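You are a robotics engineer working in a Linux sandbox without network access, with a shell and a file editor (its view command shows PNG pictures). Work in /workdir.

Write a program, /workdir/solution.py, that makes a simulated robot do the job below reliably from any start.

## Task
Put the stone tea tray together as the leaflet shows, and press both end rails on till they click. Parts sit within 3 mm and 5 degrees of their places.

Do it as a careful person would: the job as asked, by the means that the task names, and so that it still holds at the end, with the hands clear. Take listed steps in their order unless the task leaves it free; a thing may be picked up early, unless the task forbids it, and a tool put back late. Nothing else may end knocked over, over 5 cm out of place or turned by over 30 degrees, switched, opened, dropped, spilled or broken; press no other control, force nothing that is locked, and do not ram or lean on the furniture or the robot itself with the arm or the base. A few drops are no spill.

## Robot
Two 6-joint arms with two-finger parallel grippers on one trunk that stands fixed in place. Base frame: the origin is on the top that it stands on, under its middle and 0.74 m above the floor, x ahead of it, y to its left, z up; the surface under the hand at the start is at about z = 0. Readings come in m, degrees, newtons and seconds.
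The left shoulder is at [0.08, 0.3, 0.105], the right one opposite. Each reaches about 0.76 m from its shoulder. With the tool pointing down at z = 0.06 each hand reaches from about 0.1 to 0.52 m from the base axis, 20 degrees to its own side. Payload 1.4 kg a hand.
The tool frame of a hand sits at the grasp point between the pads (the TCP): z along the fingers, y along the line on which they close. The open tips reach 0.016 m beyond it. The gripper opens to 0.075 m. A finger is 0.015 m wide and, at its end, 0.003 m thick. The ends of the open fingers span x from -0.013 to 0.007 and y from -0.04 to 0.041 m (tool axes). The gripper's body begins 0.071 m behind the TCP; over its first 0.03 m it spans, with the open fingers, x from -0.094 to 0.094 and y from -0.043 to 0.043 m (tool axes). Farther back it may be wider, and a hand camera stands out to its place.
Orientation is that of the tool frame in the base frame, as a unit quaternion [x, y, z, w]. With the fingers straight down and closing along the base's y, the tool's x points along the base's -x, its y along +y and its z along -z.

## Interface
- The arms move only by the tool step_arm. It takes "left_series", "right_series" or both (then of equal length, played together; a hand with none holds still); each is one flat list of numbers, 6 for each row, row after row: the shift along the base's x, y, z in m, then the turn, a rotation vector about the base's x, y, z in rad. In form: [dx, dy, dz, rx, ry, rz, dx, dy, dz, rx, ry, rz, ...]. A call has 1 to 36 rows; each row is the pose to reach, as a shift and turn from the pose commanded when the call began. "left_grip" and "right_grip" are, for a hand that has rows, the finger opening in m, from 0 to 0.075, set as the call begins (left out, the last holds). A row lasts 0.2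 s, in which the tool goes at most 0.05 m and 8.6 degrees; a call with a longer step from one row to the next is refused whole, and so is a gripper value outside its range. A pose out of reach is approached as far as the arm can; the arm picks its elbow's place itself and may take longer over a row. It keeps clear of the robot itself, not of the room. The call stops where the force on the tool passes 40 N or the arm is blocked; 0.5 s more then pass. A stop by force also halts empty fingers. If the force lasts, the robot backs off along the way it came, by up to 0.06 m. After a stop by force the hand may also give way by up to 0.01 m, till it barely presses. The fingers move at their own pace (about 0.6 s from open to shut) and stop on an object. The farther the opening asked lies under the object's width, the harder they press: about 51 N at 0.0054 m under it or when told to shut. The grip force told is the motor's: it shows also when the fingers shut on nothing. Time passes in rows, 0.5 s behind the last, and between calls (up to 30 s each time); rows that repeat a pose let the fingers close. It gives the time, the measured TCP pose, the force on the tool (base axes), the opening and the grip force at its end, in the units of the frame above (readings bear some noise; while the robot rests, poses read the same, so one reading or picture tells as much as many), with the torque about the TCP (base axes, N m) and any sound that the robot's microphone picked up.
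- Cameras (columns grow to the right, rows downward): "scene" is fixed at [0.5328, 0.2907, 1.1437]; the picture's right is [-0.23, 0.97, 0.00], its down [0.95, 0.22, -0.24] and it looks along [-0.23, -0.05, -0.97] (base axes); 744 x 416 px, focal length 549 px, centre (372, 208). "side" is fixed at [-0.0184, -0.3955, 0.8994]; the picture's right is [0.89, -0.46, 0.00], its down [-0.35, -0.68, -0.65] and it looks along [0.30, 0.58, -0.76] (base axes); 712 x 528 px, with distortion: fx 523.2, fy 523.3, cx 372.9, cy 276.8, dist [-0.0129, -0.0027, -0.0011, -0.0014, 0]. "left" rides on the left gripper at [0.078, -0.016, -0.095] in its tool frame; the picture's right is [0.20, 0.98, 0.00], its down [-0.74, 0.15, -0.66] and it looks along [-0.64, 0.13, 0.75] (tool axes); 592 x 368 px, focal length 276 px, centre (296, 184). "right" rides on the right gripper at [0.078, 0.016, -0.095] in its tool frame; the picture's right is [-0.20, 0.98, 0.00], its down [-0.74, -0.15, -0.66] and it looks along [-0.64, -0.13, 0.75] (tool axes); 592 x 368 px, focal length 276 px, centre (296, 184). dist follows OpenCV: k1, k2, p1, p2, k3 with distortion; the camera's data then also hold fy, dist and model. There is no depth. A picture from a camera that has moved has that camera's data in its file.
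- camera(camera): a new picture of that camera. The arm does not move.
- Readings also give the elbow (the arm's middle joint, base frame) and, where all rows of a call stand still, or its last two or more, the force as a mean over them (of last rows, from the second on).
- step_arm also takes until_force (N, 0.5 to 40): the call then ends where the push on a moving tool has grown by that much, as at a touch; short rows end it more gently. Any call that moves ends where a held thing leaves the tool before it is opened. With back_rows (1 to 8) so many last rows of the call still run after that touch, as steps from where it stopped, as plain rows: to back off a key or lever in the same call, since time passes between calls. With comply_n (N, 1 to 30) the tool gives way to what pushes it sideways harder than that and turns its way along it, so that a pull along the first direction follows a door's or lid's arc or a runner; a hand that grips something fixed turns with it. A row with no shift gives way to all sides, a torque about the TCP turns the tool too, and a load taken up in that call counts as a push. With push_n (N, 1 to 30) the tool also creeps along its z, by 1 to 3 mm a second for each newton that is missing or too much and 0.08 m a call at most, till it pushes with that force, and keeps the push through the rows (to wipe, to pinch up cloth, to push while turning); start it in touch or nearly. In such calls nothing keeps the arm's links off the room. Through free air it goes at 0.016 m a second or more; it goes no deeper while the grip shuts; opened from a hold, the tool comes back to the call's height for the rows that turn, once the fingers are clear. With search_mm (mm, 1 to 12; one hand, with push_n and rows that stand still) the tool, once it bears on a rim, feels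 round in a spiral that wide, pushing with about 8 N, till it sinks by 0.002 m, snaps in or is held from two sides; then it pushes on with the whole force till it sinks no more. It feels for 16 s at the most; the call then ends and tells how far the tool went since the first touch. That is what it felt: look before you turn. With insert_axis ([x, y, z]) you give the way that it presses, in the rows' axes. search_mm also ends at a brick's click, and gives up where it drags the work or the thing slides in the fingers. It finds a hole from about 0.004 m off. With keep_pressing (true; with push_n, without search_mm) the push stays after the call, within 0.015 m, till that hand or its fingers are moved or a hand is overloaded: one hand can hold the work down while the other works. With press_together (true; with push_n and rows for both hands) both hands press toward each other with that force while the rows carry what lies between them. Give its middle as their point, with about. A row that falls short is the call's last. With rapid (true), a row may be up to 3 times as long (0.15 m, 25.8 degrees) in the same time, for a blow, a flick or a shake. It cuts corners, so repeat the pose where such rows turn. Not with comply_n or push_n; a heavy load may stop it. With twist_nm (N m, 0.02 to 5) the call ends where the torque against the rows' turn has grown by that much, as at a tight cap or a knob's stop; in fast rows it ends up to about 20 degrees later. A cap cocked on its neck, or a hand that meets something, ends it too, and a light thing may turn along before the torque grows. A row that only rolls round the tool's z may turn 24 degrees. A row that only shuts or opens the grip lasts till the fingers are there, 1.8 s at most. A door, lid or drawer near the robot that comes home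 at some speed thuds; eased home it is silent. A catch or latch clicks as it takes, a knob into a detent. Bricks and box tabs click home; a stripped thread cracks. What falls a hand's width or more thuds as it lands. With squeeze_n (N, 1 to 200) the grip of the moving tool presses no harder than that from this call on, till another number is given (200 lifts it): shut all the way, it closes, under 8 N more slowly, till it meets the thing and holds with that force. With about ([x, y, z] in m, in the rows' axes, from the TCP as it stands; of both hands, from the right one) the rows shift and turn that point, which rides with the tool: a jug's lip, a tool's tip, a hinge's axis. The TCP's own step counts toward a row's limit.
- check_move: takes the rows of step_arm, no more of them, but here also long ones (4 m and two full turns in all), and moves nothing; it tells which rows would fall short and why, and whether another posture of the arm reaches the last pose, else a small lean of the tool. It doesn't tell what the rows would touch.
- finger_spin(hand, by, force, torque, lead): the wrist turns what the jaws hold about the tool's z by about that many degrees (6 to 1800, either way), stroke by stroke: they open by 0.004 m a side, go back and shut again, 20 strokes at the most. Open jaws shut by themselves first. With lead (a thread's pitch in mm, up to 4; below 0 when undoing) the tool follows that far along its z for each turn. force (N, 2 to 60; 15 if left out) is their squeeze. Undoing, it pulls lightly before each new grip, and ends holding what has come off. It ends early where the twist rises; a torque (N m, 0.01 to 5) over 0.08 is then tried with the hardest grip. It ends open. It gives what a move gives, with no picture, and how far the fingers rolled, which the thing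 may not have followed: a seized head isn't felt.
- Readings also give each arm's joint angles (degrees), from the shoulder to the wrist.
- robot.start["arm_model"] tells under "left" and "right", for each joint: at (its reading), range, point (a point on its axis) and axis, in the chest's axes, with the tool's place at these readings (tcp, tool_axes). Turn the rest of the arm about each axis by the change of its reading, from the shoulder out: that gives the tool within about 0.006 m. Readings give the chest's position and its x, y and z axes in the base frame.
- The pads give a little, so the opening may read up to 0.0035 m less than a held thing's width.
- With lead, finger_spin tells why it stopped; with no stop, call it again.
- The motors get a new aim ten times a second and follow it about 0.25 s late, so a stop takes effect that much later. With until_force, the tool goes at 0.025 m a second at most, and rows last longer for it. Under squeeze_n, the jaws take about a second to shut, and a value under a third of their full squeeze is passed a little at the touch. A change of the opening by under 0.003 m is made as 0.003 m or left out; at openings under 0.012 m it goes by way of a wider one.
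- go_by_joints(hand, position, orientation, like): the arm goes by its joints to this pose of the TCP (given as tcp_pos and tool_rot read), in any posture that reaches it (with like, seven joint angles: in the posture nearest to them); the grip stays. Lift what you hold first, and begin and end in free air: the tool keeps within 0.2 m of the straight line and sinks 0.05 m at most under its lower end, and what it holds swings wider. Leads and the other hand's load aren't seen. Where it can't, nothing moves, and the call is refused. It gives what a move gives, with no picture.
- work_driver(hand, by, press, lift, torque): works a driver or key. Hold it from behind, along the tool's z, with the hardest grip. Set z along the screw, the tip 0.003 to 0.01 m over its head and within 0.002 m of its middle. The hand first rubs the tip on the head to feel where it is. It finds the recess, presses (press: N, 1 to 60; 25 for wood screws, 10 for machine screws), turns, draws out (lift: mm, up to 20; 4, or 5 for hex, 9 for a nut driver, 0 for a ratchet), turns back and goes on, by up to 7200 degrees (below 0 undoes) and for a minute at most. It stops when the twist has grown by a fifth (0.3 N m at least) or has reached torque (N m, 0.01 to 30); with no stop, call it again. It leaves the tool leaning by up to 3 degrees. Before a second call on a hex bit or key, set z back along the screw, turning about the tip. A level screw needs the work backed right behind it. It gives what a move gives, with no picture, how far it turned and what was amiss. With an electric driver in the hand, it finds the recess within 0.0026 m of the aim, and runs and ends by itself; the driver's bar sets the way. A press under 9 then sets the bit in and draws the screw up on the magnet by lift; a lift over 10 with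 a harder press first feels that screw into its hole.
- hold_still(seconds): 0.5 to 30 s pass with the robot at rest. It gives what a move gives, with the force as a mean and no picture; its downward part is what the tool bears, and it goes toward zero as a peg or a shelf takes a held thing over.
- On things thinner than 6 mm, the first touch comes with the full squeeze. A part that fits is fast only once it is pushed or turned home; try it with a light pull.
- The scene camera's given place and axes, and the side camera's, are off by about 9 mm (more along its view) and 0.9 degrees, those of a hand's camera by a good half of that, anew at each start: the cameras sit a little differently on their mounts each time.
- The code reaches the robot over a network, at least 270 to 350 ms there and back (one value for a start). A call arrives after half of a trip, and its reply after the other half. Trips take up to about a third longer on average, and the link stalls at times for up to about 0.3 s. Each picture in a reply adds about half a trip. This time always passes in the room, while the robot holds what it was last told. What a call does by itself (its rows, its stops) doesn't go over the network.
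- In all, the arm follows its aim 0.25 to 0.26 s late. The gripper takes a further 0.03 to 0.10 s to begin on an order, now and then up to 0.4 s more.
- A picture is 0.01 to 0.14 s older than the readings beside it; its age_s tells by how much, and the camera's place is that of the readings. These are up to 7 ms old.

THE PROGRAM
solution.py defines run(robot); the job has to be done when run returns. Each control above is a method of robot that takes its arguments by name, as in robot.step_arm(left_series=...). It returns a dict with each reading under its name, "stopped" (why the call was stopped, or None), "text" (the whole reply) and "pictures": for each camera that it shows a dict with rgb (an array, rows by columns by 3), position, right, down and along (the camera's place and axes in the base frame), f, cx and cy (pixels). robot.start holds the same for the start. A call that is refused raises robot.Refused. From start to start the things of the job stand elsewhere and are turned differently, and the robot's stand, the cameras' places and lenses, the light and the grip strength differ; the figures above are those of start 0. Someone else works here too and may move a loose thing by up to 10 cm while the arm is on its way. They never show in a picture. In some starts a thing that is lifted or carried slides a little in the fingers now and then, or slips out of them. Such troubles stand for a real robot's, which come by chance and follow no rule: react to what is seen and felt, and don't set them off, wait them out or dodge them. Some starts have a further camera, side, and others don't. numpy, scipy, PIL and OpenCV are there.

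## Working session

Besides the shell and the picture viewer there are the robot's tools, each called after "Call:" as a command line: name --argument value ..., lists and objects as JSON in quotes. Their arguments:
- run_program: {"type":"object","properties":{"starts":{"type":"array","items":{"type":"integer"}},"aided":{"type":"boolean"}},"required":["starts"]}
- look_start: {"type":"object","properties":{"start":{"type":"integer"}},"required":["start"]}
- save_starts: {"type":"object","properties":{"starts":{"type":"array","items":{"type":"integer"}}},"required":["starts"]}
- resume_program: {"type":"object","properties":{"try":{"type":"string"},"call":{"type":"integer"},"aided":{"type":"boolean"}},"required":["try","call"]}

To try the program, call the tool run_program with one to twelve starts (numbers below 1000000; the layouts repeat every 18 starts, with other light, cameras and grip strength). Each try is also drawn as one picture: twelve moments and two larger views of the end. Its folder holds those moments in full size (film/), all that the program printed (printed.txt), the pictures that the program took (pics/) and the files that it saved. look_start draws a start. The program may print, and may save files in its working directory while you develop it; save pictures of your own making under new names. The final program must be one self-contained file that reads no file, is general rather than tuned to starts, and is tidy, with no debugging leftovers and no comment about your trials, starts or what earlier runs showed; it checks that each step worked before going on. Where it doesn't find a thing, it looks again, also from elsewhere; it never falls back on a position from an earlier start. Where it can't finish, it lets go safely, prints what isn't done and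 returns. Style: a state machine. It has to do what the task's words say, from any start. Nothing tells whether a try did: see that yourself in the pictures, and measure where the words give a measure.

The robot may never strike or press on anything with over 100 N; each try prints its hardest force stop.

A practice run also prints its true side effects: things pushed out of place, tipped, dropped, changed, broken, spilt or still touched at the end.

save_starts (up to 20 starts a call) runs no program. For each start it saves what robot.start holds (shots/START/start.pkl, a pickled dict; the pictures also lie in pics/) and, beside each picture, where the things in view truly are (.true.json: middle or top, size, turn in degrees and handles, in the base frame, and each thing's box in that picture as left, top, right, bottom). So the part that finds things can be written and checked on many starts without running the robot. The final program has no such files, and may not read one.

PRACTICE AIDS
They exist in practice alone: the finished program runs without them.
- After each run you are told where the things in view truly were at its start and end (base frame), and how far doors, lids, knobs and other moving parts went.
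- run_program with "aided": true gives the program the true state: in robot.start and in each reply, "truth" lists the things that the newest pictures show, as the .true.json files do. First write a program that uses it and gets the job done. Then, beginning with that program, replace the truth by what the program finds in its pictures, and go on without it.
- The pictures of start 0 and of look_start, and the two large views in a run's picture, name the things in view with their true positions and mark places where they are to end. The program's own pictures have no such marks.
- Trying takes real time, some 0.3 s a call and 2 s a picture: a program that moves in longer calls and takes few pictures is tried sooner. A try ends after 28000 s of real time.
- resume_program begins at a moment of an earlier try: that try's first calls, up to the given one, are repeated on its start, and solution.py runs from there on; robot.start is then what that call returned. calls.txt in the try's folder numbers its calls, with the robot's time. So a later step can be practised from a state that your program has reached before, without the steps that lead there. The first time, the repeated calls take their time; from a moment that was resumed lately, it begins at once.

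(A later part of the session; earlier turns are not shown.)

```bash
cd /workdir && wc -l src/* && cat src/a_geom.py src/b_shapes.py
```

```text
  291 src/a_geom.py
  161 src/b_shapes.py
  167 src/c_vision.py
  205 src/d_survey.py
  154 src/e_arm.py
  180 src/f_plan.py
  122 src/g_senses.py
  361 src/h_job.py
 1641 total
"""Puts the stone tea tray together: drip pan, bearers, pale slats, dark slats, end rails.

Lengths are in metres and joint angles in degrees; poses are 4 x 4 matrices, and small
changes of a pose are 6-vectors (shift, rotation vector). A Kalman filter holds the poses
of all things and cameras together with the errors of the arms, and every picture feeds it
through a match of model edges. The job itself is the state machine `Assembly`.
"""
import itertools
from collections import namedtuple
from dataclasses import dataclass

import cv2
import numpy as np
from scipy.ndimage import gaussian_filter1d
from scipy.spatial.transform import Rotation

MM = 1e-3
DEG = np.pi / 180
cv2.setNumThreads(1)


# ---------------------------------------------------------------- poses

def pose(position=(0, 0, 0), rotation=np.eye(3)):
    T = np.eye(4)
    T[:3, :3], T[:3, 3] = rotation, position
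    return T


def shift(x=0.0, y=0.0, z=0.0):
    return pose((x, y, z))


def turn(axis, degrees):
    """Rotation about the x, y or z axis."""
    i, j = {"x": (1, 2), "y": (2, 0), "z": (0, 1)}[axis]
    T = np.eye(4)
    T[i, i] = T[j, j] = np.cos(degrees * DEG)
    T[j, i] = np.sin(degrees * DEG)
    T[i, j] = -T[j, i]
    return T


def inverse(T):
    return pose(-T[:3, :3].T @ T[:3, 3], T[:3, :3].T)


def exp(step):
    return pose(step[:3], cv2.Rodrigues(np.array(step[3:], float))[0])


def log(T):
    return np.concatenate([T[:3, 3], Rotation.from_matrix(T[:3, :3]).as_rotvec()])


def apply(T, points):
    return np.asarray(points) @ T[:3, :3].T + T[:3, 3]


def adjoint(T):
    """Carries a small change of pose from the axes of T to the axes that T is given in."""
    x, y, z = T[:3, 3]
    A = np.zeros((6, 6))
    A[:3, :3] = A[3:, 3:] = T[:3, :3]
    A[:3, 3:] = np.array([[0, -z, y], [z, 0, -x], [-y, x, 0]]) @ T[:3, :3]
    return A


def heading(T):
    return np.arctan2(T[1, 0], T[0, 0]) / DEG


def spread(x=0.0, y=0.0, z=0.0, roll=0.0, pitch=0.0, yaw=0.0):
    """Standard deviations of a pose, from millimetres and degrees."""
    return np.array([x * MM, y * MM, z * MM, roll * DEG, pitch * DEG, yaw * DEG])


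def covariance(sigma):
    """From standard deviations, or from a matrix whose columns are independent deviations."""
    return np.diag(np.square(sigma)) if np.ndim(sigma) == 1 else sigma @ sigma.T


# ---------------------------------------------------------------- arm kinematics

SIDE = {"left": 1, "right": -1}
DOWN = np.diag([-1.0, 1.0, -1.0, 1.0])
TCP_FROM_WRIST = np.array([0.044, 0, 0.1663])
UPPER_ARM, FOREARM, ELBOW_OFFSET, WRIST_LINK = 0.264, 0.245, 0.06, 0.074
JOINT_MIN = np.array([-148.0, -88, 2, -88, -88, -118])
JOINT_MAX = np.array([148.0, 118, 175, 88, 88, 118])
JOINT_AXES = (2, 1, 1, 1, 0, 2)


def arm_base(hand):
    return shift(0.06, 0.3 * SIDE[hand], 0.105)


def links(base, q):
    """The frames of the six joints and, last, that of the tool."""
    steps = (turn("z", q[0]),
             shift(x=0.02) @ turn("y", q[1]),
             shift(z=UPPER_ARM) @ turn("y", q[2] - 90),
             shift(FOREARM, 0, ELBOW_OFFSET) @ turn("y", q[3] - 90),
             shift(z=-WRIST_LINK) @ turn("x", q[4]),
             turn("z", q[5]),
             DOWN @ pose(TCP_FROM_WRIST))
    return np.array(list(itertools.accumulate(steps, np.matmul, initial=base))[1:])


def solve_joints(base, T):
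    """Joint angles for a tool pose, regardless of their limits; None if it is too far."""
    T = inverse(base) @ T
    wrist = T[:3, 3] - T[:3, :3] @ TCP_FROM_WRIST
    swing = np.arctan2(wrist[1], wrist[0])
    R = turn("z", -swing / DEG) @ T @ DOWN
    pitch = np.arctan2(R[0, 2], R[2, 2])
    out = np.hypot(wrist[0], wrist[1]) - 0.02 + WRIST_LINK * np.sin(pitch)
    up = wrist[2] + WRIST_LINK * np.cos(pitch)
    lower = np.hypot(FOREARM, ELBOW_OFFSET)
    cosine = (out ** 2 + up ** 2 - UPPER_ARM ** 2 - lower ** 2) / (2 * UPPER_ARM * lower)
    if abs(cosine) > 0.97:
        return None
    bend = np.arccos(cosine)
    shoulder = np.arctan2(out, up) - np.arctan2(lower * np.sin(bend), UPPER_ARM + lower * cosine)
    elbow = bend + np.arctan2(ELBOW_OFFSET, FOREARM)
    return np.array([swing, shoulder, elbow, pitch + np.pi - shoulder - elbow,
                     -np.arcsin(np.clip(R[1, 2], -1, 1)), np.arctan2(R[1, 0], R[1, 1])]) / DEG


def joint_room(q):
    """Degrees left to the nearest joint limit."""
    return -np.inf if q is None else min((q - JOINT_MIN).min(), (JOINT_MAX - q).min())


def gravity_torques(frames):
    joints, axes = frames[:6, :3, 3], frames[range(6), :3, JOINT_AXES]
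    centres = np.vstack([joints[0], (joints[1:4] + joints[2:5]) / 2, joints[4],
                         apply(frames[6], (-0.035, 0, -0.09))])
    weights = 9.81 * np.triu(np.tile([0, 1.5, 1.0, 0.45, 0.4, 0.7], (6, 1)))
    levers = weights @ centres - weights.sum(1)[:, None] * joints
    return levers[:, 0] * axes[:, 1] - levers[:, 1] * axes[:, 0]


def camera_mount(hand):
    along = np.array([-0.6429, 0.1331 * SIDE[hand], 0.7543])
    along /= np.linalg.norm(along)
    right = np.array([along[1], -along[0], 0]) / np.hypot(along[0], along[1])
    return pose((0.078, -0.016 * SIDE[hand], -0.0945), np.column_stack([right, np.cross(along, right), along]))


# ---------------------------------------------------------------- the filter

class Filter:
    """Joint covariance of all that is estimated; each member keeps its own mean."""

    def __init__(self):
        self.cov = np.zeros((0, 0))
        self.members = []

    def enrol(self, member, sigma):
        size = len(self.cov)
        self.cov = np.pad(self.cov, (0, len(sigma)))
        self.members.append(member)
        member.slot = slice(size, size + len(sigma))
        self.blur(member.slot, sigma)

    def blur(self, slot, sigma):
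        self.cov[slot, slot] += covariance(sigma)

    def fade(self, slot, keep):
        self.cov[slot] *= np.reshape(keep, (-1, 1))
        self.cov[:, slot] *= keep

    def surprise(self, J, residual):
        return residual @ np.linalg.solve(J @ self.cov @ J.T + np.eye(len(J)), residual)

    def update(self, J, residual):
        """Takes in measurements whose noise has unit variance."""
        cross = self.cov @ J.T
        gain = np.linalg.solve(J @ cross + np.eye(len(J)), cross.T).T
        self.cov -= gain @ cross.T
        self.cov = (self.cov + self.cov.T) / 2
        step = gain @ residual
        for member in self.members:
            member.correct(step[member.slot])


class Frame:
    """An uncertain pose, given in the base frame or in a parent that carries it."""

    def __init__(self, estimate, local, sigma, parent=None):
        self.filter, self.local, self.parent = estimate, local, parent
        estimate.enrol(self, sigma)

    @property
    def world(self):
        return self.local if self.parent is None else self.parent.world @ self.local

    def jacobian(self):
        J = np.zeros((6, len(self.filter.cov))) if self.parent is None else self.parent.jacobian()
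        J[:, self.slot] += adjoint(self.world)
        return J

    def against(self, other):
        """Jacobian of this pose as seen from another frame, in its own axes."""
        return adjoint(inverse(self.world)) @ (self.jacobian() - (0 if other is None else other.jacobian()))

    def correct(self, step):
        self.local = self.local @ exp(step)

    def loosen(self, sigma):
        self.filter.blur(self.slot, sigma)

    def reset(self, local, sigma, parent=None):
        self.local, self.parent = local, parent
        self.filter.fade(self.slot, 0.0)
        self.loosen(sigma)

    def pin(self, local, sigma):
        """Takes in the knowledge that the pose is this one, as far as the deviations are finite."""
        J = np.zeros((6, len(self.filter.cov)))
        J[:, self.slot] = np.diag(1 / sigma)
        self.filter.update(J, log(inverse(self.local) @ local) / sigma)

    def attach(self, parent):
        """Hands the frame over to another parent without moving it."""
        change = np.eye(len(self.filter.cov))
        change[self.slot] = self.against(parent)
        self.filter.cov = change @ self.filter.cov @ change.T
        self.local = self.world if parent is None else inverse(parent.world) @ self.world
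        self.parent = parent


class Tool:
    """Where the tool truly is for given joint readings.

    Each joint has a fixed offset, a sag under gravity, a backlash, and a rest that changes
    whenever it moves.
    """
    REST = np.array([0.07, 0.04, 0.04, 0.06, 0.06, 0.06])
    DRIFT = np.array([0.01, 0.015, 0.015, 0.025, 0.025, 0.025])

    def __init__(self, estimate, hand, q):
        self.filter, self.q, self.slack = estimate, q, np.zeros(6)
        lean = exp([0, 0, 0, 0.25 * DEG * SIDE[hand], -0.75 * DEG, 0])
        self.base = Frame(estimate, arm_base(hand) @ lean, spread(6, 5, 3, 0.3, 0.3, 0))
        self.errors = np.array([np.zeros(6), [0, 0.035, 0.02, 0.3, 0.5, 0],
                                [-0.14, -0.04, -0.02, -0.02, -0.02, -0.02], np.zeros(6)])
        estimate.enrol(self, np.concatenate([[1, 0.7, 1.2, 3, 3, 3], [0, 0.03, 0.06, 0.3, 0.4, 0.1],
                                             [0.04, 0.02, 0.02, 0.02, 0.02, 0.02], self.REST]))
        self.correct(np.zeros(24))

    def correct(self, step):
        self.errors = self.errors + step.reshape(4, 6)
        self.frames = links(self.base.local, self.q + self.deviation(self.q))
        self.world = self.frames[6]

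    def factors(self, q):
        return np.array([np.ones(6), gravity_torques(links(self.base.local, q)), self.slack, np.ones(6)])

    def deviation(self, q):
        return (self.errors * self.factors(q)).sum(0)

    def twists(self):
        """Motion of the tool for one degree of each joint."""
        axes = self.frames[range(6), :3, JOINT_AXES]
        return np.hstack([np.cross(self.frames[:6, :3, 3], axes), axes]).T * DEG

    def jacobian(self):
        J = self.base.jacobian()
        J[:, self.slot] = np.tile(self.twists(), 4) * self.factors(self.q).ravel()
        return J

    def moved_to(self, q, slack=None):
        """Takes new joint readings; `slack` tells on which side the backlash now lies."""
        travel = q - self.q
        keep = np.exp(-np.abs(travel) / 0.6)
        rest = slice(self.slot.stop - 6, self.slot.stop)
        self.filter.fade(rest, keep)
        self.filter.blur(rest, self.REST * np.sqrt(1 - keep ** 2))
        self.filter.blur(slice(self.slot.start, self.slot.start + 6), self.DRIFT * np.sqrt(np.abs(travel).max() / 30))
        self.errors[3] *= keep
        self.q, self.slack = q, np.clip(self.slack + travel / 0.14, -1, 1) if slack is None else slack
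        self.correct(np.zeros(24))

    def at(self, q):
        return links(self.base.local, q + self.deviation(q))[6]

    def readings_for(self, T):
        q = solve_joints(self.base.local, T)
        return None if q is None else q - self.deviation(q - self.errors[0])


# ---------------------------------------------------------------- shapes

Edge = namedtuple("Edge", "start end inward on_top contrast")
UP = np.array([0.0, 0, 1])
RED, BLUE, YELLOW = np.array([1.0, 0, 0]), np.array([0.0, 0, 1]), np.array([0.0, 1, -1])
SIGNS = (1, -1)


class Shape:
    """Solid boxes and sampled edges of a thing, given in millimetres.

    The origin is the middle of the underside and x runs lengthwise. Each edge points inward
    to its own face; `contrast` tells whether that face has more (1) or less (-1) of the
    shape's colour than the table behind it, and a top face is lighter than the side below it.
    `vague` is how far the rounding of an edge may seem to shift it.
    """

    def __init__(self, boxes, edges, colour, vague=0.1):
        self.boxes = np.sort(np.array(boxes, float), axis=1) * MM
        self.low, self.high = self.boxes[:, 0].min(0), self.boxes[:, 1].max(0)
        self.colour, self.vague = colour, vague * MM
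        rows = []
        for number, edge in enumerate(edges):
            start, run = np.array(edge.start, float), np.subtract(edge.end, edge.start)
            length = np.linalg.norm(run)
            count = int(np.clip(length / 2.5, 1, 4 + length / 9))
            rows += [[*(start + run * (k + 1) / (count + 1)) * MM, *run / length, *edge.inward,
                      edge.on_top, edge.contrast, number] for k in range(count)]
        rows = np.array(rows).reshape(-1, 12)
        self.points, self.directions, self.inward = rows[:, :3], rows[:, 3:6], rows[:, 6:9]
        self.on_top, self.contrast, self.edge = rows[:, 9] > 0, rows[:, 10], rows[:, 11].astype(int)


def outline(x0, x1, y, z, contrast, on_top=True, hollow=False, corner=0):
    """The edges of a level rectangle: of a top face, of a hole in one, or of a foot."""
    sense = -1 if hollow else 1
    sides = [((x0 + corner, s * y, z), (x1 - corner, s * y, z), (0, -s * sense, 0)) for s in SIGNS]
    ends = [((x, corner - y, z), (x, y - corner, z), (s * sense, 0, 0)) for x, s in ((x0, 1), (x1, -1))]
    return [Edge(a, b, inward if on_top else UP, on_top, contrast) for a, b, inward in sides + ends]


def bar_shape(length, width, height, bevel, colour, contrast):
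    x, y = length / 2, width / 2
    edges = outline(-x, x, y - bevel, height, contrast) + outline(-x, x, y, 1, 0, on_top=False)
    return Shape([[(-x, -y, 0), (x, y, height)]], edges, colour, 0.15 + bevel / 3)


def bearer_shape():
    ends = [-95.5] + [notch + s * 7 for notch in range(-75, 76, 25) for s in (-1, 1)] + [95.5]
    boxes, edges = [[(-95.5, -6, 0), (95.5, 6, 11)]], outline(-95.5, 95.5, 6, 2.2, 0, on_top=False)
    for x0, x1 in zip(ends[::2], ends[1::2]):
        boxes.append([(x0, -6, 11), (x1, 6, 17.8)])
        edges += outline(x0, x1, 6, 17.8, 1)
    for x0, x1 in zip(ends[1::2], ends[2::2]):
        edges += outline(x0, x1, 6, 11, 1)
    return Shape(boxes, edges, YELLOW)


def pan_shape():
    boxes = [[(-118, -85, 0), (118, 85, 2)], [(-24, -4, 2), (24, 4, 20)]]
    boxes += [[(117 * s, -75, 0), (118 * s, 75, 18)] for s in SIGNS]
    boxes += [[(-108, 84 * s, 0), (108, 85 * s, 18)] for s in SIGNS]
    rim = [edge._replace(on_top=False) for edge in outline(-118, 118, 85, 18, 1, corner=14)]
    fin = outline(-23.6, 23.6, 3.6, 20, -1, corner=1) + outline(-24, 24, 4, 2, -1, on_top=False, corner=1)
    return Shape(boxes, rim + fin, BLUE, 0.3)


def tray_shape():
    boxes = [[(-135, -102, 0), (135, 102, 8)]]
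    edges = outline(-135, 135, 102, 54, -1) + outline(-135, 135, 102, 2.3, -1, on_top=False)
    for s in SIGNS:
        boxes += [[(121 * s, -102, 0), (135 * s, 102, 54)], [(-135, 88 * s, 0), (135, 102 * s, 30)],
                  [(-135, 96 * s, 0), (135, 102 * s, 54)]]
        edges.append(Edge((121 * s, -88, 54), (121 * s, 88, 54), (s, 0, 0), True, 0))
        for x0, x1 in ((-121, -76.5), (-63.5, 63.5), (76.5, 121)):
            boxes.append([(x0, 88 * s, 0), (x1, 102 * s, 54)])
            edges.append(Edge((x0, 88 * s, 54), (x1, 88 * s, 54), (0, s, 0), True, 0))
        for t in SIGNS:
            edges.append(Edge((135 * t, 102 * s, 2), (135 * t, 102 * s, 54), (-t, -s, 0), False, 0))
            edges.append(Edge((63.5 * t, 96 * s, 54), (76.5 * t, 96 * s, 54), (0, s, 0), True, 1))
            edges += [Edge((x * t, 88 * s, 54), (x * t, 96 * s, 54), (side * t, 0, 0), True, 1)
                      for x, side in ((63.5, -1), (76.5, 1))]
            for out in (turn("z", angle)[:3, 0] for angle in range(0, 360, 60)):
                rim = np.array([120 * t, 95 * s, 54]) + 3.4 * out
                edges.append(Edge(rim - np.cross(UP, out), rim + np.cross(UP, out), out, True, 1))
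    return Shape(boxes, edges, RED)


FINGER_OUTER = np.array([(6.0, 3.1, 13.0), (6.2, 7.5, -12.0), (6.2, 23.0, -49.1), (3.0, 26.4, -56.6)])
FINGER_INNER = np.array([(-7.3, 0, 11.8), (-17.6, 0.05, 0.7), (-35.3, 1.3, -19.2)])
FINGER_SOLIDS = (np.vstack([FINGER_OUTER[:2], FINGER_INNER[:2], (6, 0, 16), (6, 3, 16), (-7, 0, 16), (6, 0, -12)]),
                 np.vstack([FINGER_OUTER[1:], FINGER_INNER[1:], (6, 0, -12), (7, 0, -62), (7, 26, -62),
                            (-70, 1.5, -60)]))
PALM = np.array(list(itertools.product((-60, 7.5), (-66, 66), (-60, -85))))


def finger_shape(gap):
    edges = []
    for s in SIGNS:
        outer, inner = ((line + (0, gap / 2 / MM, 0)) * (1, s, 1) for line in (FINGER_OUTER, FINGER_INNER))
        edges += [Edge(a, b, (0, -s, 0), False, -1) for a, b in zip(outer, outer[1:])]
        if gap > 0.05:
            edges += [Edge(a, b, (0, s, 0), False, -1) for a, b in zip(inner, inner[1:])]
    return Shape([[(0, 0, 0), (0, 0, 0)]], edges, RED, 0)


@dataclass
class Grip:
    """How a part is taken: how far from its middle, how far above its underside, and its width there."""
    offsets: tuple
    depth: float
    width: float


@dataclass
class Fit:
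    """How a part goes in. The tray guides it from `entry` above its seat; it comes to rest at
    `rest`, with `play` to each side. It feels for the opening in `rows` small moves as wide as
    `sweep`, with its far end raised by `dip` degrees at first."""
    entry: float
    rest: float
    play: float
    rows: int
    sweep: np.ndarray
    dip: float


@dataclass(eq=False)
class Kind:
    """A sort of thing, the height at which it lies about, and its seats in the tray."""
    name: str
    shape: Shape
    rest: float = 0
    grip: Grip = None
    fit: Fit = None
    seats: list = ()


def notches(*numbers):
    return [shift(0, (number - 4) * 25 * MM, 41 * MM) for number in numbers]


def crosswise(x, z):
    return [shift(s * x * MM, 0, z * MM) @ turn("z", 90) for s in SIGNS]


SLAT = Grip((0,), 3.5 * MM, 13 * MM), Fit(13 * MM, 0, 1 * MM, 18, spread(2.8, 0.7), 0)
TRAY = Kind("stone tray", tray_shape())
LEAFLET = Kind("leaflet", Shape([[(0, -210, 0), (120, 210, 330)]], [], BLUE))
BLOCK = Kind("rail block", bar_shape(110, 40, 14, 0, YELLOW, 1))
PAN = Kind("drip pan", pan_shape(), 0, Grip((0,), 6 * MM, 8 * MM),
           Fit(46 * MM, 0, 3 * MM, 6, spread(1, 1), 0), [shift(z=8.3 * MM)])
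BEARER = Kind("bearer", bearer_shape(), 0, Grip((37.5 * MM,), 4 * MM, 12 * MM),
              Fit(24 * MM, 0, 0.5 * MM, 22, spread(1.4, 1.2, yaw=0.5), 1), crosswise(70, 30))
PALE_SLAT = Kind("pale slat", bar_shape(240, 13, 13, 0, YELLOW, 1), 0, *SLAT, notches(1, 3, 4, 5, 7))
DARK_SLAT = Kind("dark slat", bar_shape(240, 13, 13, 0.15, RED, -1), 0, *SLAT, notches(2, 6))
RAIL = Kind("end rail", bar_shape(204, 30, 12, 0.35, RED, -1), 13 * MM, Grip((45 * MM, 70 * MM), 4 * MM, 30 * MM),
            Fit(11 * MM, 1.5 * MM, 0.4 * MM, 34, spread(1.4, 1.4, yaw=0.7), 1.5), crosswise(120, 54))
LEAFLET_STEPS = (PAN, BEARER, PALE_SLAT, DARK_SLAT, RAIL)
```

```bash
cd /workdir && cat src/c_vision.py src/d_survey.py
```

```text
# ---------------------------------------------------------------- matching edges in a picture

Match = namedtuple("Match", "rows residual quality ends count pose")
EDGE_LEVEL = 8.0


def picture_pose(picture):
    axes = np.column_stack([picture[name] for name in ("right", "down", "along")])
    return pose(picture["position"], Rotation.from_matrix(axes).as_matrix())


class View:
    """One picture, the frame of the camera that took it, and a mask of what the robot hides."""

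    def __init__(self, picture, camera):
        self.camera, self.focal = camera, picture["f"]
        self.centre = np.array([picture["cx"], picture["cy"]]) - 0.5
        self.image = cv2.GaussianBlur(picture["rgb"].astype(np.float32), (0, 0), 0.6)
        self.hidden = np.zeros(self.image.shape[:2], np.uint8)

    def project(self, points):
        return self.focal * points[..., :2] / np.maximum(points[..., 2:], 1e-3) + self.centre

    def shows(self, pixels, border=3):
        size = np.array(self.hidden.shape[::-1]) - 1
        index = np.clip(pixels, 0, size).round().astype(int)
        inside = ((pixels > border) & (pixels < size - border)).all(-1)
        return inside & (self.hidden[index[..., 1], index[..., 0]] == 0)

    def hide(self, points, margin):
        """Masks the convex outline of points that are given in the camera's frame."""
        hull = cv2.convexHull(self.project(points).clip(-5000, 5000).round().astype(np.int32))
        cv2.fillConvexPoly(self.hidden, hull, 1)
        cv2.polylines(self.hidden, [hull], True, 1, 2 * margin + 1)

    def sample(self, pixels):
        return cv2.remap(self.image, pixels.astype(np.float32), None, cv2.INTER_LINEAR,
                         borderMode=cv2.BORDER_REPLICATE)


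def blocked(eye, points, boxes, grow):
    """Which lines of sight from the eye to the points pass through one of the boxes."""
    rays = (points - eye)[:, None]
    rays = np.where(np.abs(rays) < 1e-9, 1e-9, rays)
    a, b = (boxes[:, 0] - grow - eye) / rays, (boxes[:, 1] + grow - eye) / rays
    enter, leave = np.minimum(a, b).max(-1), np.maximum(a, b).min(-1)
    return ((enter < leave) & (enter < 1) & (leave > 0)).any(1)


class Matcher:
    """Finds the pose of a shape in a view, near a predicted pose of known covariance."""

    def __init__(self, view, shape, predicted, cov, blockers=(), on_table=True):
        self.view, self.shape, self.predicted, self.on_table = view, shape, predicted, on_table
        self.cov = cov + np.diag(spread(0.05, 0.05, 0.05, 0.01, 0.01, 0.01) ** 2)
        self.stiffness = np.linalg.inv(self.cov)
        self.clear = np.ones(len(shape.points), bool)
        for seen, boxes in blockers:
            points = apply(inverse(seen) @ predicted, shape.points)
            self.clear &= ~blocked(inverse(seen)[:3, 3], points, boxes, 0.8 * MM)

    def visible(self, T):
        points = apply(T, self.shape.points)
        shown = self.clear & (points[:, 2] > 0.03) & self.view.shows(self.view.project(points))
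        shown[shown] = ~blocked(inverse(T)[:3, 3], self.shape.points[shown], self.shape.boxes, -0.15 * MM)
        return np.flatnonzero(shown)

    def geometry(self, T, chosen):
        """Pixels of the samples, their edges' normals, and how a change of pose moves them across."""
        own = self.shape.points[chosen]
        points = apply(T, own)
        pixels = self.view.project(points)
        tangents = self.view.project(apply(T, own + 1e-4 * self.shape.directions[chosen])) - pixels
        normals = tangents[:, ::-1] * (-1, 1) / (np.linalg.norm(tangents, axis=1, keepdims=True) + 1e-12)
        depth = points[:, 2:]
        pull = np.hstack([normals, -(normals * points[:, :2]).sum(1, keepdims=True) / depth])
        pull = self.view.focal / depth * pull @ T[:3, :3]
        return pixels, normals, np.hstack([pull, np.cross(own, pull)])

    def strengths(self, T, chosen, pixels, normals, J, reach):
        """Edge strength across each sample, in steps of half a pixel."""
        shape = self.shape
        offsets = np.arange(-reach - 1, reach + 1.01, 0.5)
        grid = pixels[:, None] + offsets[:, None] * normals[:, None]
        tangents = (normals[:, ::-1] * (1, -1))[:, None]
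        colours = sum(self.view.sample(grid + k * tangents) for k in (-1.5, 0, 1.5)) / 3
        change = colours[:, 3:-1] - colours[:, 1:-3]
        strength = np.linalg.norm(change, axis=-1) / np.sqrt(colours[:, 2:-2].mean(-1) / 200 + 0.25)
        inward, contrast = shape.inward[chosen], shape.contrast[chosen]
        crease = shape.on_top[chosen] & (((inverse(T)[:3, 3] - shape.points[chosen]) * inward).sum(1) < 0)
        expected = np.where(crease, 1, contrast if self.on_table else np.maximum(contrast, 0))
        expected = expected * np.sign((J[:, :3] * inward).sum(1))
        signed = np.where(crease[:, None], change.sum(-1), change @ shape.colour) * expected[:, None]
        return offsets[2:-2], np.where(signed < 0, 0.15, 1) * strength, self.view.shows(grid[:, 2:-2], 1)

    def search(self, T, scale, random):
        """Coarse-to-fine random search among the poses that the covariance allows."""
        chosen = self.visible(T)
        if len(chosen) < 8:
            return T
        chosen = chosen[::1 + len(chosen) // 250]
        pixels, normals, J = self.geometry(T, chosen)
        root = np.linalg.cholesky(self.cov) * scale
        reach = int(np.clip(3 * np.percentile(np.linalg.norm(J @ root, axis=1), 95), 4, 60))
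        offsets, strength, shown = self.strengths(T, chosen, pixels, normals, J, reach)
        score = shown * strength ** 2 / (strength ** 2 + 4 * EDGE_LEVEL ** 2)
        score = np.pad(score - 0.7 * gaussian_filter1d(score, 16, axis=1), ((0, 0), (1, 1)))
        score *= (6 / np.bincount(self.shape.edge[chosen])[self.shape.edge[chosen]].clip(3, 20))[:, None] ** 0.5
        so_far = log(inverse(self.predicted) @ T)
        steps = np.vstack([np.zeros(6), random.normal(size=(2500, 6)) @ root.T * 1.2])
        blur = reach / 10
        for _ in range(6):
            blurred = gaussian_filter1d(score, max(1, 2 * blur), axis=1) * max(1, blur) ** 0.7
            index = ((steps @ J.T + reach) * 2 + 1.5).astype(int).clip(0, len(offsets) + 1)
            total = blurred[np.arange(len(J)), index].sum(1)
            total -= 0.4 * (((steps + so_far) @ self.stiffness) * (steps + so_far)).sum(1)
            best = steps[np.argsort(-total)[:25]]
            near = np.linalg.cholesky(np.linalg.inv(2 * self.stiffness + 5 * J.T @ J / len(J) / max(blur, 0.5) ** 2))
            steps = np.vstack([best, np.repeat(best, 32, 0) + random.normal(size=(800, 6)) @ near.T])
            blur *= 0.6
        return T @ exp(best[0])

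    def refine(self, T):
        """Pulls each sample to its nearest edge; gives what the picture alone says of the pose."""
        for tolerance in (2.5, 1.7, 1.2, 1.0, 0.8):
            chosen = self.visible(T)
            if len(chosen) < 8:
                return None
            pixels, normals, J = self.geometry(T, chosen)
            offsets, strength, shown = self.strengths(T, chosen, pixels, normals, J, 6)
            before, middle, after = strength[:, :-2], strength[:, 1:-1], strength[:, 2:]
            sure = (middle > before) & (middle >= after) & shown[:, :-2] & shown[:, 2:]
            sure = sure * middle ** 2 / (middle ** 2 + EDGE_LEVEL ** 2)
            peak = np.arange(len(J)), (sure / (1 + (offsets[1:-1] / tolerance / 1.5) ** 2)).argmax(1)
            bulge = np.minimum((before - 2 * middle + after)[peak], -1e-6)
            found = offsets[1:-1][peak[1]] + 0.25 * np.clip((before - after)[peak] / bulge, -1, 1)
            edge = self.shape.edge[chosen]
            vague = self.shape.vague * self.view.focal / apply(T, self.shape.points[chosen])[:, 2]
            so_far, step = log(inverse(self.predicted) @ T), np.zeros(6)
            for _ in range(3):
                miss = found - J @ step
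                support = sure[peak] / (1 + miss ** 2 / (tolerance ** 2 + 2 * vague ** 2)) ** 2
                weight = support / (0.3 + (0.035 + vague ** 2) * np.bincount(edge, support)[edge])
                information, pull = (J.T * weight) @ J, (J.T * weight) @ found
                step = np.linalg.solve(information + self.stiffness, pull - self.stiffness @ so_far)
            T = T @ exp(step)
        values, vectors = np.linalg.eigh(information)
        values = np.sqrt(values.clip(1e-3))
        rows = values[:, None] * vectors.T
        agrees = sure[peak] * (np.abs(miss) < np.hypot(1.25, 2 * vague))
        across = np.abs(self.shape.directions[chosen, 1]) > 0.9
        ends = agrees[across].mean() if across.sum() > 2 else None
        self.detail = (chosen, pixels, normals, found, miss, agrees, J)
        return Match(rows, vectors.T @ pull / values + rows @ so_far, agrees.mean(), ends, len(chosen), T)

    def run(self):
        T, random = self.predicted, np.random.default_rng(0)
        chosen = self.visible(T)
        if len(chosen) < 8:
            return None
        J = self.geometry(T, chosen)[2]
        doubt = np.sqrt(((J @ self.cov) * J).sum(1).max())
        for scale in (1, 0.6, 0.3)[:np.searchsorted((1.2, 3, 10), doubt)]:
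            T = self.search(T, scale, random)
        return self.refine(T)


# ---------------------------------------------------------------- finding things on the table

Plate = namedtuple("Plate", "image seen")
PLATE_ORIGIN, PLATE_STEP, PLATE_SIZE = np.array([-0.06, -0.95]), 2.5 * MM, (350, 760)


class Sighting:
    """A thing as a fixed camera saw it; its place follows what is learnt about that camera."""

    def __init__(self, kind, T, score=1.0, camera=None, to_camera=np.eye(4)):
        self.kind, self.score, self.camera = kind, score, camera
        self.seen, self.height = to_camera @ T, T[2, 3]

    @property
    def pose(self):
        if self.camera is None:
            return self.seen
        T, eye = self.camera.world @ self.seen, self.camera.world[:3, 3]
        return pose(eye + (T[:3, 3] - eye) * (self.height - eye[2]) / (T[2, 3] - eye[2])) @ turn("z", heading(T))


def plate_points():
    return PLATE_ORIGIN + PLATE_STEP * np.stack(np.meshgrid(*map(np.arange, PLATE_SIZE), indexing="ij"), -1)


def flatten(views, height):
    """The level plane at a height, as a camera's views show it where the robot leaves it free."""
    points = np.concatenate([plate_points(), np.full((*PLATE_SIZE, 1), height)], -1)
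    total, count = np.zeros((*PLATE_SIZE, 3), np.float32), np.zeros(PLATE_SIZE, np.float32)
    for view in views:
        local = apply(inverse(view.camera.world), points)
        pixels = view.project(local)
        seen = view.shows(pixels, 1) & (local[..., 2] > 0.05)
        total += view.sample(pixels) * seen[..., None]
        count += seen
    return Plate(total / np.maximum(count, 1)[..., None], count > 0)


def strip(x0, x1, y, count):
    return np.column_stack([np.linspace(x0, x1, count), np.full(count, y)]) * MM


def ring(x, y, count):
    """Points round a rectangle, leaving out its corners."""
    along, across = (strip(20 - a, a - 20, b, count) for a, b in ((x, y), (y, x)))
    return np.vstack([along, -along, across[:, ::-1], -across[:, ::-1]])


class Overview:
    """Colour cues in the views of one camera, and templates that find the things in them."""

    def __init__(self, views):
        self.low, self.high = flatten(views, 0.012), flatten(views, 0.05)
        self.source, self.eye = (views[0].camera, inverse(views[0].camera.world)), views[0].camera.world[:3, 3]
        bare, self.table_colour = self.bare_table()
        self.cues = {**self.colour_cues(self.low), "stone": self.colour_cues(self.high)["stone"]}
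        _, labels, stats, _ = cv2.connectedComponentsWithStats(cv2.morphologyEx(bare, cv2.MORPH_OPEN, np.ones((7, 7))))
        large = np.flatnonzero(stats[1:, cv2.CC_STAT_AREA] > 0.15 * stats[1:, cv2.CC_STAT_AREA].max(initial=0)) + 1
        if not len(large):
            raise Setback("the table is not in sight")
        self.top = np.zeros(PLATE_SIZE, np.uint8)
        cv2.fillConvexPoly(self.top, cv2.convexHull(cv2.findNonZero(np.isin(labels, large).astype(np.uint8))), 1)
        self.open = cv2.erode(self.top, np.ones((3, 3))).astype(np.float32)
        for foot in ((0, 0, 0.02), (0.06, 0.3, 0), (0.06, -0.3, 0)):
            self.claim(pose(foot), -np.array([0.04, 0.1 if foot[1] else 0.04, 0]), np.array([0.04, 0.1 if foot[1] else 0.04, 0]), 0)

    def bare_table(self):
        """Where the table is bare, and its colour everywhere, as light and soft shadows shade it."""
        x, y = plate_points().transpose(2, 0, 1)
        logs = np.log(self.low.image + 1)
        tints = cv2.blur(np.diff(logs, axis=-1), (3, 3))
        ahead = self.low.seen & (x > 0.05) & (x < 0.5) & (np.abs(y) < 0.45)
        samples = tints[ahead][::7]
        crowd = [(np.abs(samples - tint).max(1) < 0.06).sum() for tint in samples[::20]]
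        bare = self.low.seen & (np.abs(tints - samples[::20][np.argmax(crowd)]).max(-1) < 0.09)
        level = np.median(logs[bare & ahead], axis=0)
        bare &= logs[..., 0] > level[0] - 1
        for _ in range(3):
            for radius, trust in ((51, 1e-3), (21, 0.05)):
                near = [cv2.blur(cv2.blur(field.astype(np.float32), (radius, radius)), (radius, radius))
                        for field in (logs * bare[..., None], bare)]
                level = (near[0] + trust * level) / (near[1][..., None] + trust)
            bare = self.low.seen & (np.abs(tints - np.diff(level, axis=-1)).max(-1) < 0.06) & (np.abs(logs - level)[..., 0] < 0.25)
        return bare.astype(np.uint8), np.exp(level)

    def colour_cues(self, plate):
        red, green, blue = ((plate.image + 1) / self.table_colour).transpose(2, 0, 1)
        hue = np.log(green / red)
        grey = ((hue - 0.12) / 0.12).clip(0, 1)
        pale = np.minimum(green - 1, 2.5 * (green - blue)).clip(-0.05, 0.6)
        too_light = np.maximum(pale - 0.12, green - 1.4).clip(0)
        cues = {"table": ((0.17 - hue) / 0.07).clip(0, 1) * ((red - 0.3) / 0.15).clip(0, 1),
                "pale": pale,
                "dark": (0.5 * (0.85 - red).clip(0) + hue.clip(-0.1, 0.25) - 3 * too_light).clip(-0.02),
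                "stone": grey * ((0.85 - red) / 0.15).clip(0, 1),
                "white": grey * ((np.minimum(green, blue) - 0.9) / 0.4).clip(0, 1) * ((blue / green - 0.85) / 0.1).clip(0, 1)}
        return {name: np.where(plate.seen, cue, np.nan).astype(np.float32) for name, cue in cues.items()}

    @staticmethod
    def cells(places, points):
        """Plate coordinates of template points, for rows of x, y and heading."""
        cos, sin = np.cos(places[:, 2:] * DEG), np.sin(places[:, 2:] * DEG)
        x = places[:, :1] + cos * points[:, 0] - sin * points[:, 1] - PLATE_ORIGIN[0]
        y = places[:, 1:2] + sin * points[:, 0] + cos * points[:, 1] - PLATE_ORIGIN[1]
        return (y / PLATE_STEP).astype(np.float32), (x / PLATE_STEP).astype(np.float32)

    def read(self, cue, places, points):
        image = self.cues[cue] if isinstance(cue, str) else cue
        return cv2.remap(image, *self.cells(places, points), cv2.INTER_LINEAR,
                         borderMode=cv2.BORDER_CONSTANT, borderValue=np.nan)

    def share(self, cue, places, points, unseen=0.4):
        return np.nan_to_num(self.read(cue, places, points), nan=unseen).mean(1)

    def bar_score(self, places, cue, length, width):
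        """How well a bar stands out from both its flanks along its length, and not beyond."""
        beyond = length / 2 + np.array([8, 15, 22])
        stations = np.concatenate([np.linspace(5 - length / 2, length / 2 - 5, 16), beyond, -beyond])
        one, other, *flanks, free = (
            self.read(image, places, np.column_stack([stations, np.full(len(stations), y)]) * MM)
            for image, y in ((cue, 5 - width / 2), (cue, width / 2 - 5), (cue, -width / 2 - 8), (cue, width / 2 + 8), (self.open, 0)))
        ridge = (np.minimum(one, other) - np.fmax(*flanks).clip(0)) / (np.maximum(one, other) + 0.06)
        ridge = np.nan_to_num(1.3 * ridge.clip(-0.15) * free, nan=0.25)
        return 0.8 * ridge[:, :16].mean(1) + 0.2 * ridge[:, [0, 15]].mean(1) - 0.6 * ridge[:, 16:].clip(0).mean(1)

    def score(self, kind, places):
        if kind is TRAY:
            return (self.share("stone", places, ring(128, 95, 8)) + 0.3 * self.share("stone", places, ring(132, 99, 8))
                    - 0.3 * self.share("stone", places, ring(141, 108, 8)) - 0.7 * self.share("stone", places, ring(165, 132, 8)))
        if kind is PAN:
            floor = self.share("white", places, np.vstack([ring(95, 62, 6), ring(55, 30, 3)]))
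            return (floor - self.share("table", places, ring(112, 79, 8)) - 0.7 * self.share("white", places, ring(126, 93, 8))
                    - 0.4 * self.share("white", places, strip(-18, 18, 0, 5)) + 0.3 * self.share("table", places, ring(126, 93, 8)))
        length, width = (kind.shape.high - kind.shape.low)[:2] / MM
        return self.bar_score(places, "pale" if kind.shape.colour is YELLOW else "dark", length, width)

    def leaflet_score(self, places):
        """The leaflet's white foot, with no white before it or beyond its ends."""
        foot = self.share("white", places, np.vstack([strip(-200, 200, y, 14)[:, ::-1] for y in (4, 9)]))
        before = self.share("white", places, np.vstack([strip(-200, 200, y, 14)[:, ::-1] for y in (-6, -14)]))
        beside = self.share("white", places, np.vstack([strip(220, 250, 6, 3)[:, ::-1] * (1, s) for s in SIGNS]))
        facing = np.cos((places[:, 2] - np.arctan2(places[:, 1], places[:, 0] + 0.5) / DEG) * DEG) > 0.7
        return (foot - before - 0.3 * beside) * facing

    def best_places(self, score, seeds, spacing, angles, count):
        """Local maxima of a template's score, from starting points on a grid."""
        centres = plate_points()[::spacing, ::spacing][seeds[::spacing, ::spacing]]
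        if not len(centres):
            return []
        rough = np.array([score(np.column_stack([centres, np.full(len(centres), a)])) for a in angles])
        places, values = np.column_stack([centres, angles[rough.argmax(0)]]), rough.max(0)
        random, found = np.random.default_rng(0), []
        while len(found) < count and values.max() > 0.1:
            place = start = places[values.argmax()]
            for scale in (2, 1, 0.5, 0.3):
                steps = random.normal(size=(300, 3)) * (5 * MM, 2 * MM, 1) * scale
                steps[:, :2] = steps[:, :2] @ turn("z", place[2])[:2, :2].T
                tries = np.vstack([place, place + steps])
                place = tries[score(tries).argmax()]
            found.append((score(place[None])[0], place))
            offsets = (places[:, :2] - start[:2]) @ turn("z", place[2])[:2, :2]
            values[(np.abs(offsets) < (0.06, 0.012)).all(1)] = 0
        return sorted(found, key=lambda entry: -entry[0])

    def claim(self, T, low, high, margin):
        """Takes the patch that a thing covers out of the search for others."""
        corners = apply(T, list(itertools.product(*zip(low - margin, high + margin))))
        corners = self.eye + (corners - self.eye) * ((0.012 - self.eye[2]) / (corners[:, 2] - self.eye[2]))[:, None]
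        cells = ((corners[:, :2] - PLATE_ORIGIN) / PLATE_STEP).round().astype(np.int32)
        cv2.fillConvexPoly(self.open, cv2.convexHull(np.ascontiguousarray(cells[:, ::-1])), 0)

    def sighting(self, kind, value, place):
        """Moves a find from the plane that it was made in to the height of the thing's top."""
        plane, top = (0.05, 0.054) if kind is TRAY else (0.012, kind.rest + kind.shape.high[2] - 3 * MM)
        centre = self.eye[:2] + (place[:2] - self.eye[:2]) * (top - self.eye[2]) / (plane - self.eye[2])
        return Sighting(kind, shift(*centre, kind.rest) @ turn("z", place[2]), value, *self.source)

    def find_leaflet(self):
        seeds = (self.cues["white"] > 0.5) & (cv2.dilate(self.top, np.ones((9, 9))) > 0) & (plate_points()[..., 0] > 0.3)
        for value, place in self.best_places(self.leaflet_score, seeds, 3, np.arange(-60.0, 61, 3), 3)[:1]:
            if value > 0.45:
                T = shift(*place[:2]) @ turn("z", place[2])
                self.claim(T, np.array([0, -0.21, 0]), np.array([0.3, 0.21, 0.02]), 0.01)
                return Sighting(LEAFLET, T, value, *self.source)
        return None

    def find(self, kinds, limit, counts):
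        """The best places for things of these kinds, none of them on the patch of another."""
        finds = []
        for kind in kinds:
            seeds, spacing, step = self.open > 0, 4, 6.0
            if kind not in (TRAY, PAN):
                cue = np.nan_to_num(self.cues["pale" if kind.shape.colour is YELLOW else "dark"])
                seeds, spacing, step = seeds & (cv2.GaussianBlur(cue, (0, 0), 1) > 0.05), 2, 3.0
            finds += [(value, place, kind) for value, place in self.best_places(
                lambda places: self.score(kind, places), seeds, spacing, np.arange(0, 180, step), 2 * counts[kind] + 2)]
        sightings = []
        for value, place, kind in sorted(finds, key=lambda entry: -entry[0]):
            free = self.share(self.open, place[None], strip(-50, 50, 0, 9), 0)[0]
            if value > limit and free > 0.6 and sum(s.kind is kind for s in sightings) < counts[kind]:
                sightings.append(self.sighting(kind, value, place))
                self.claim(sightings[-1].pose, kind.shape.low, kind.shape.high, 3 * MM)
        return sightings
```

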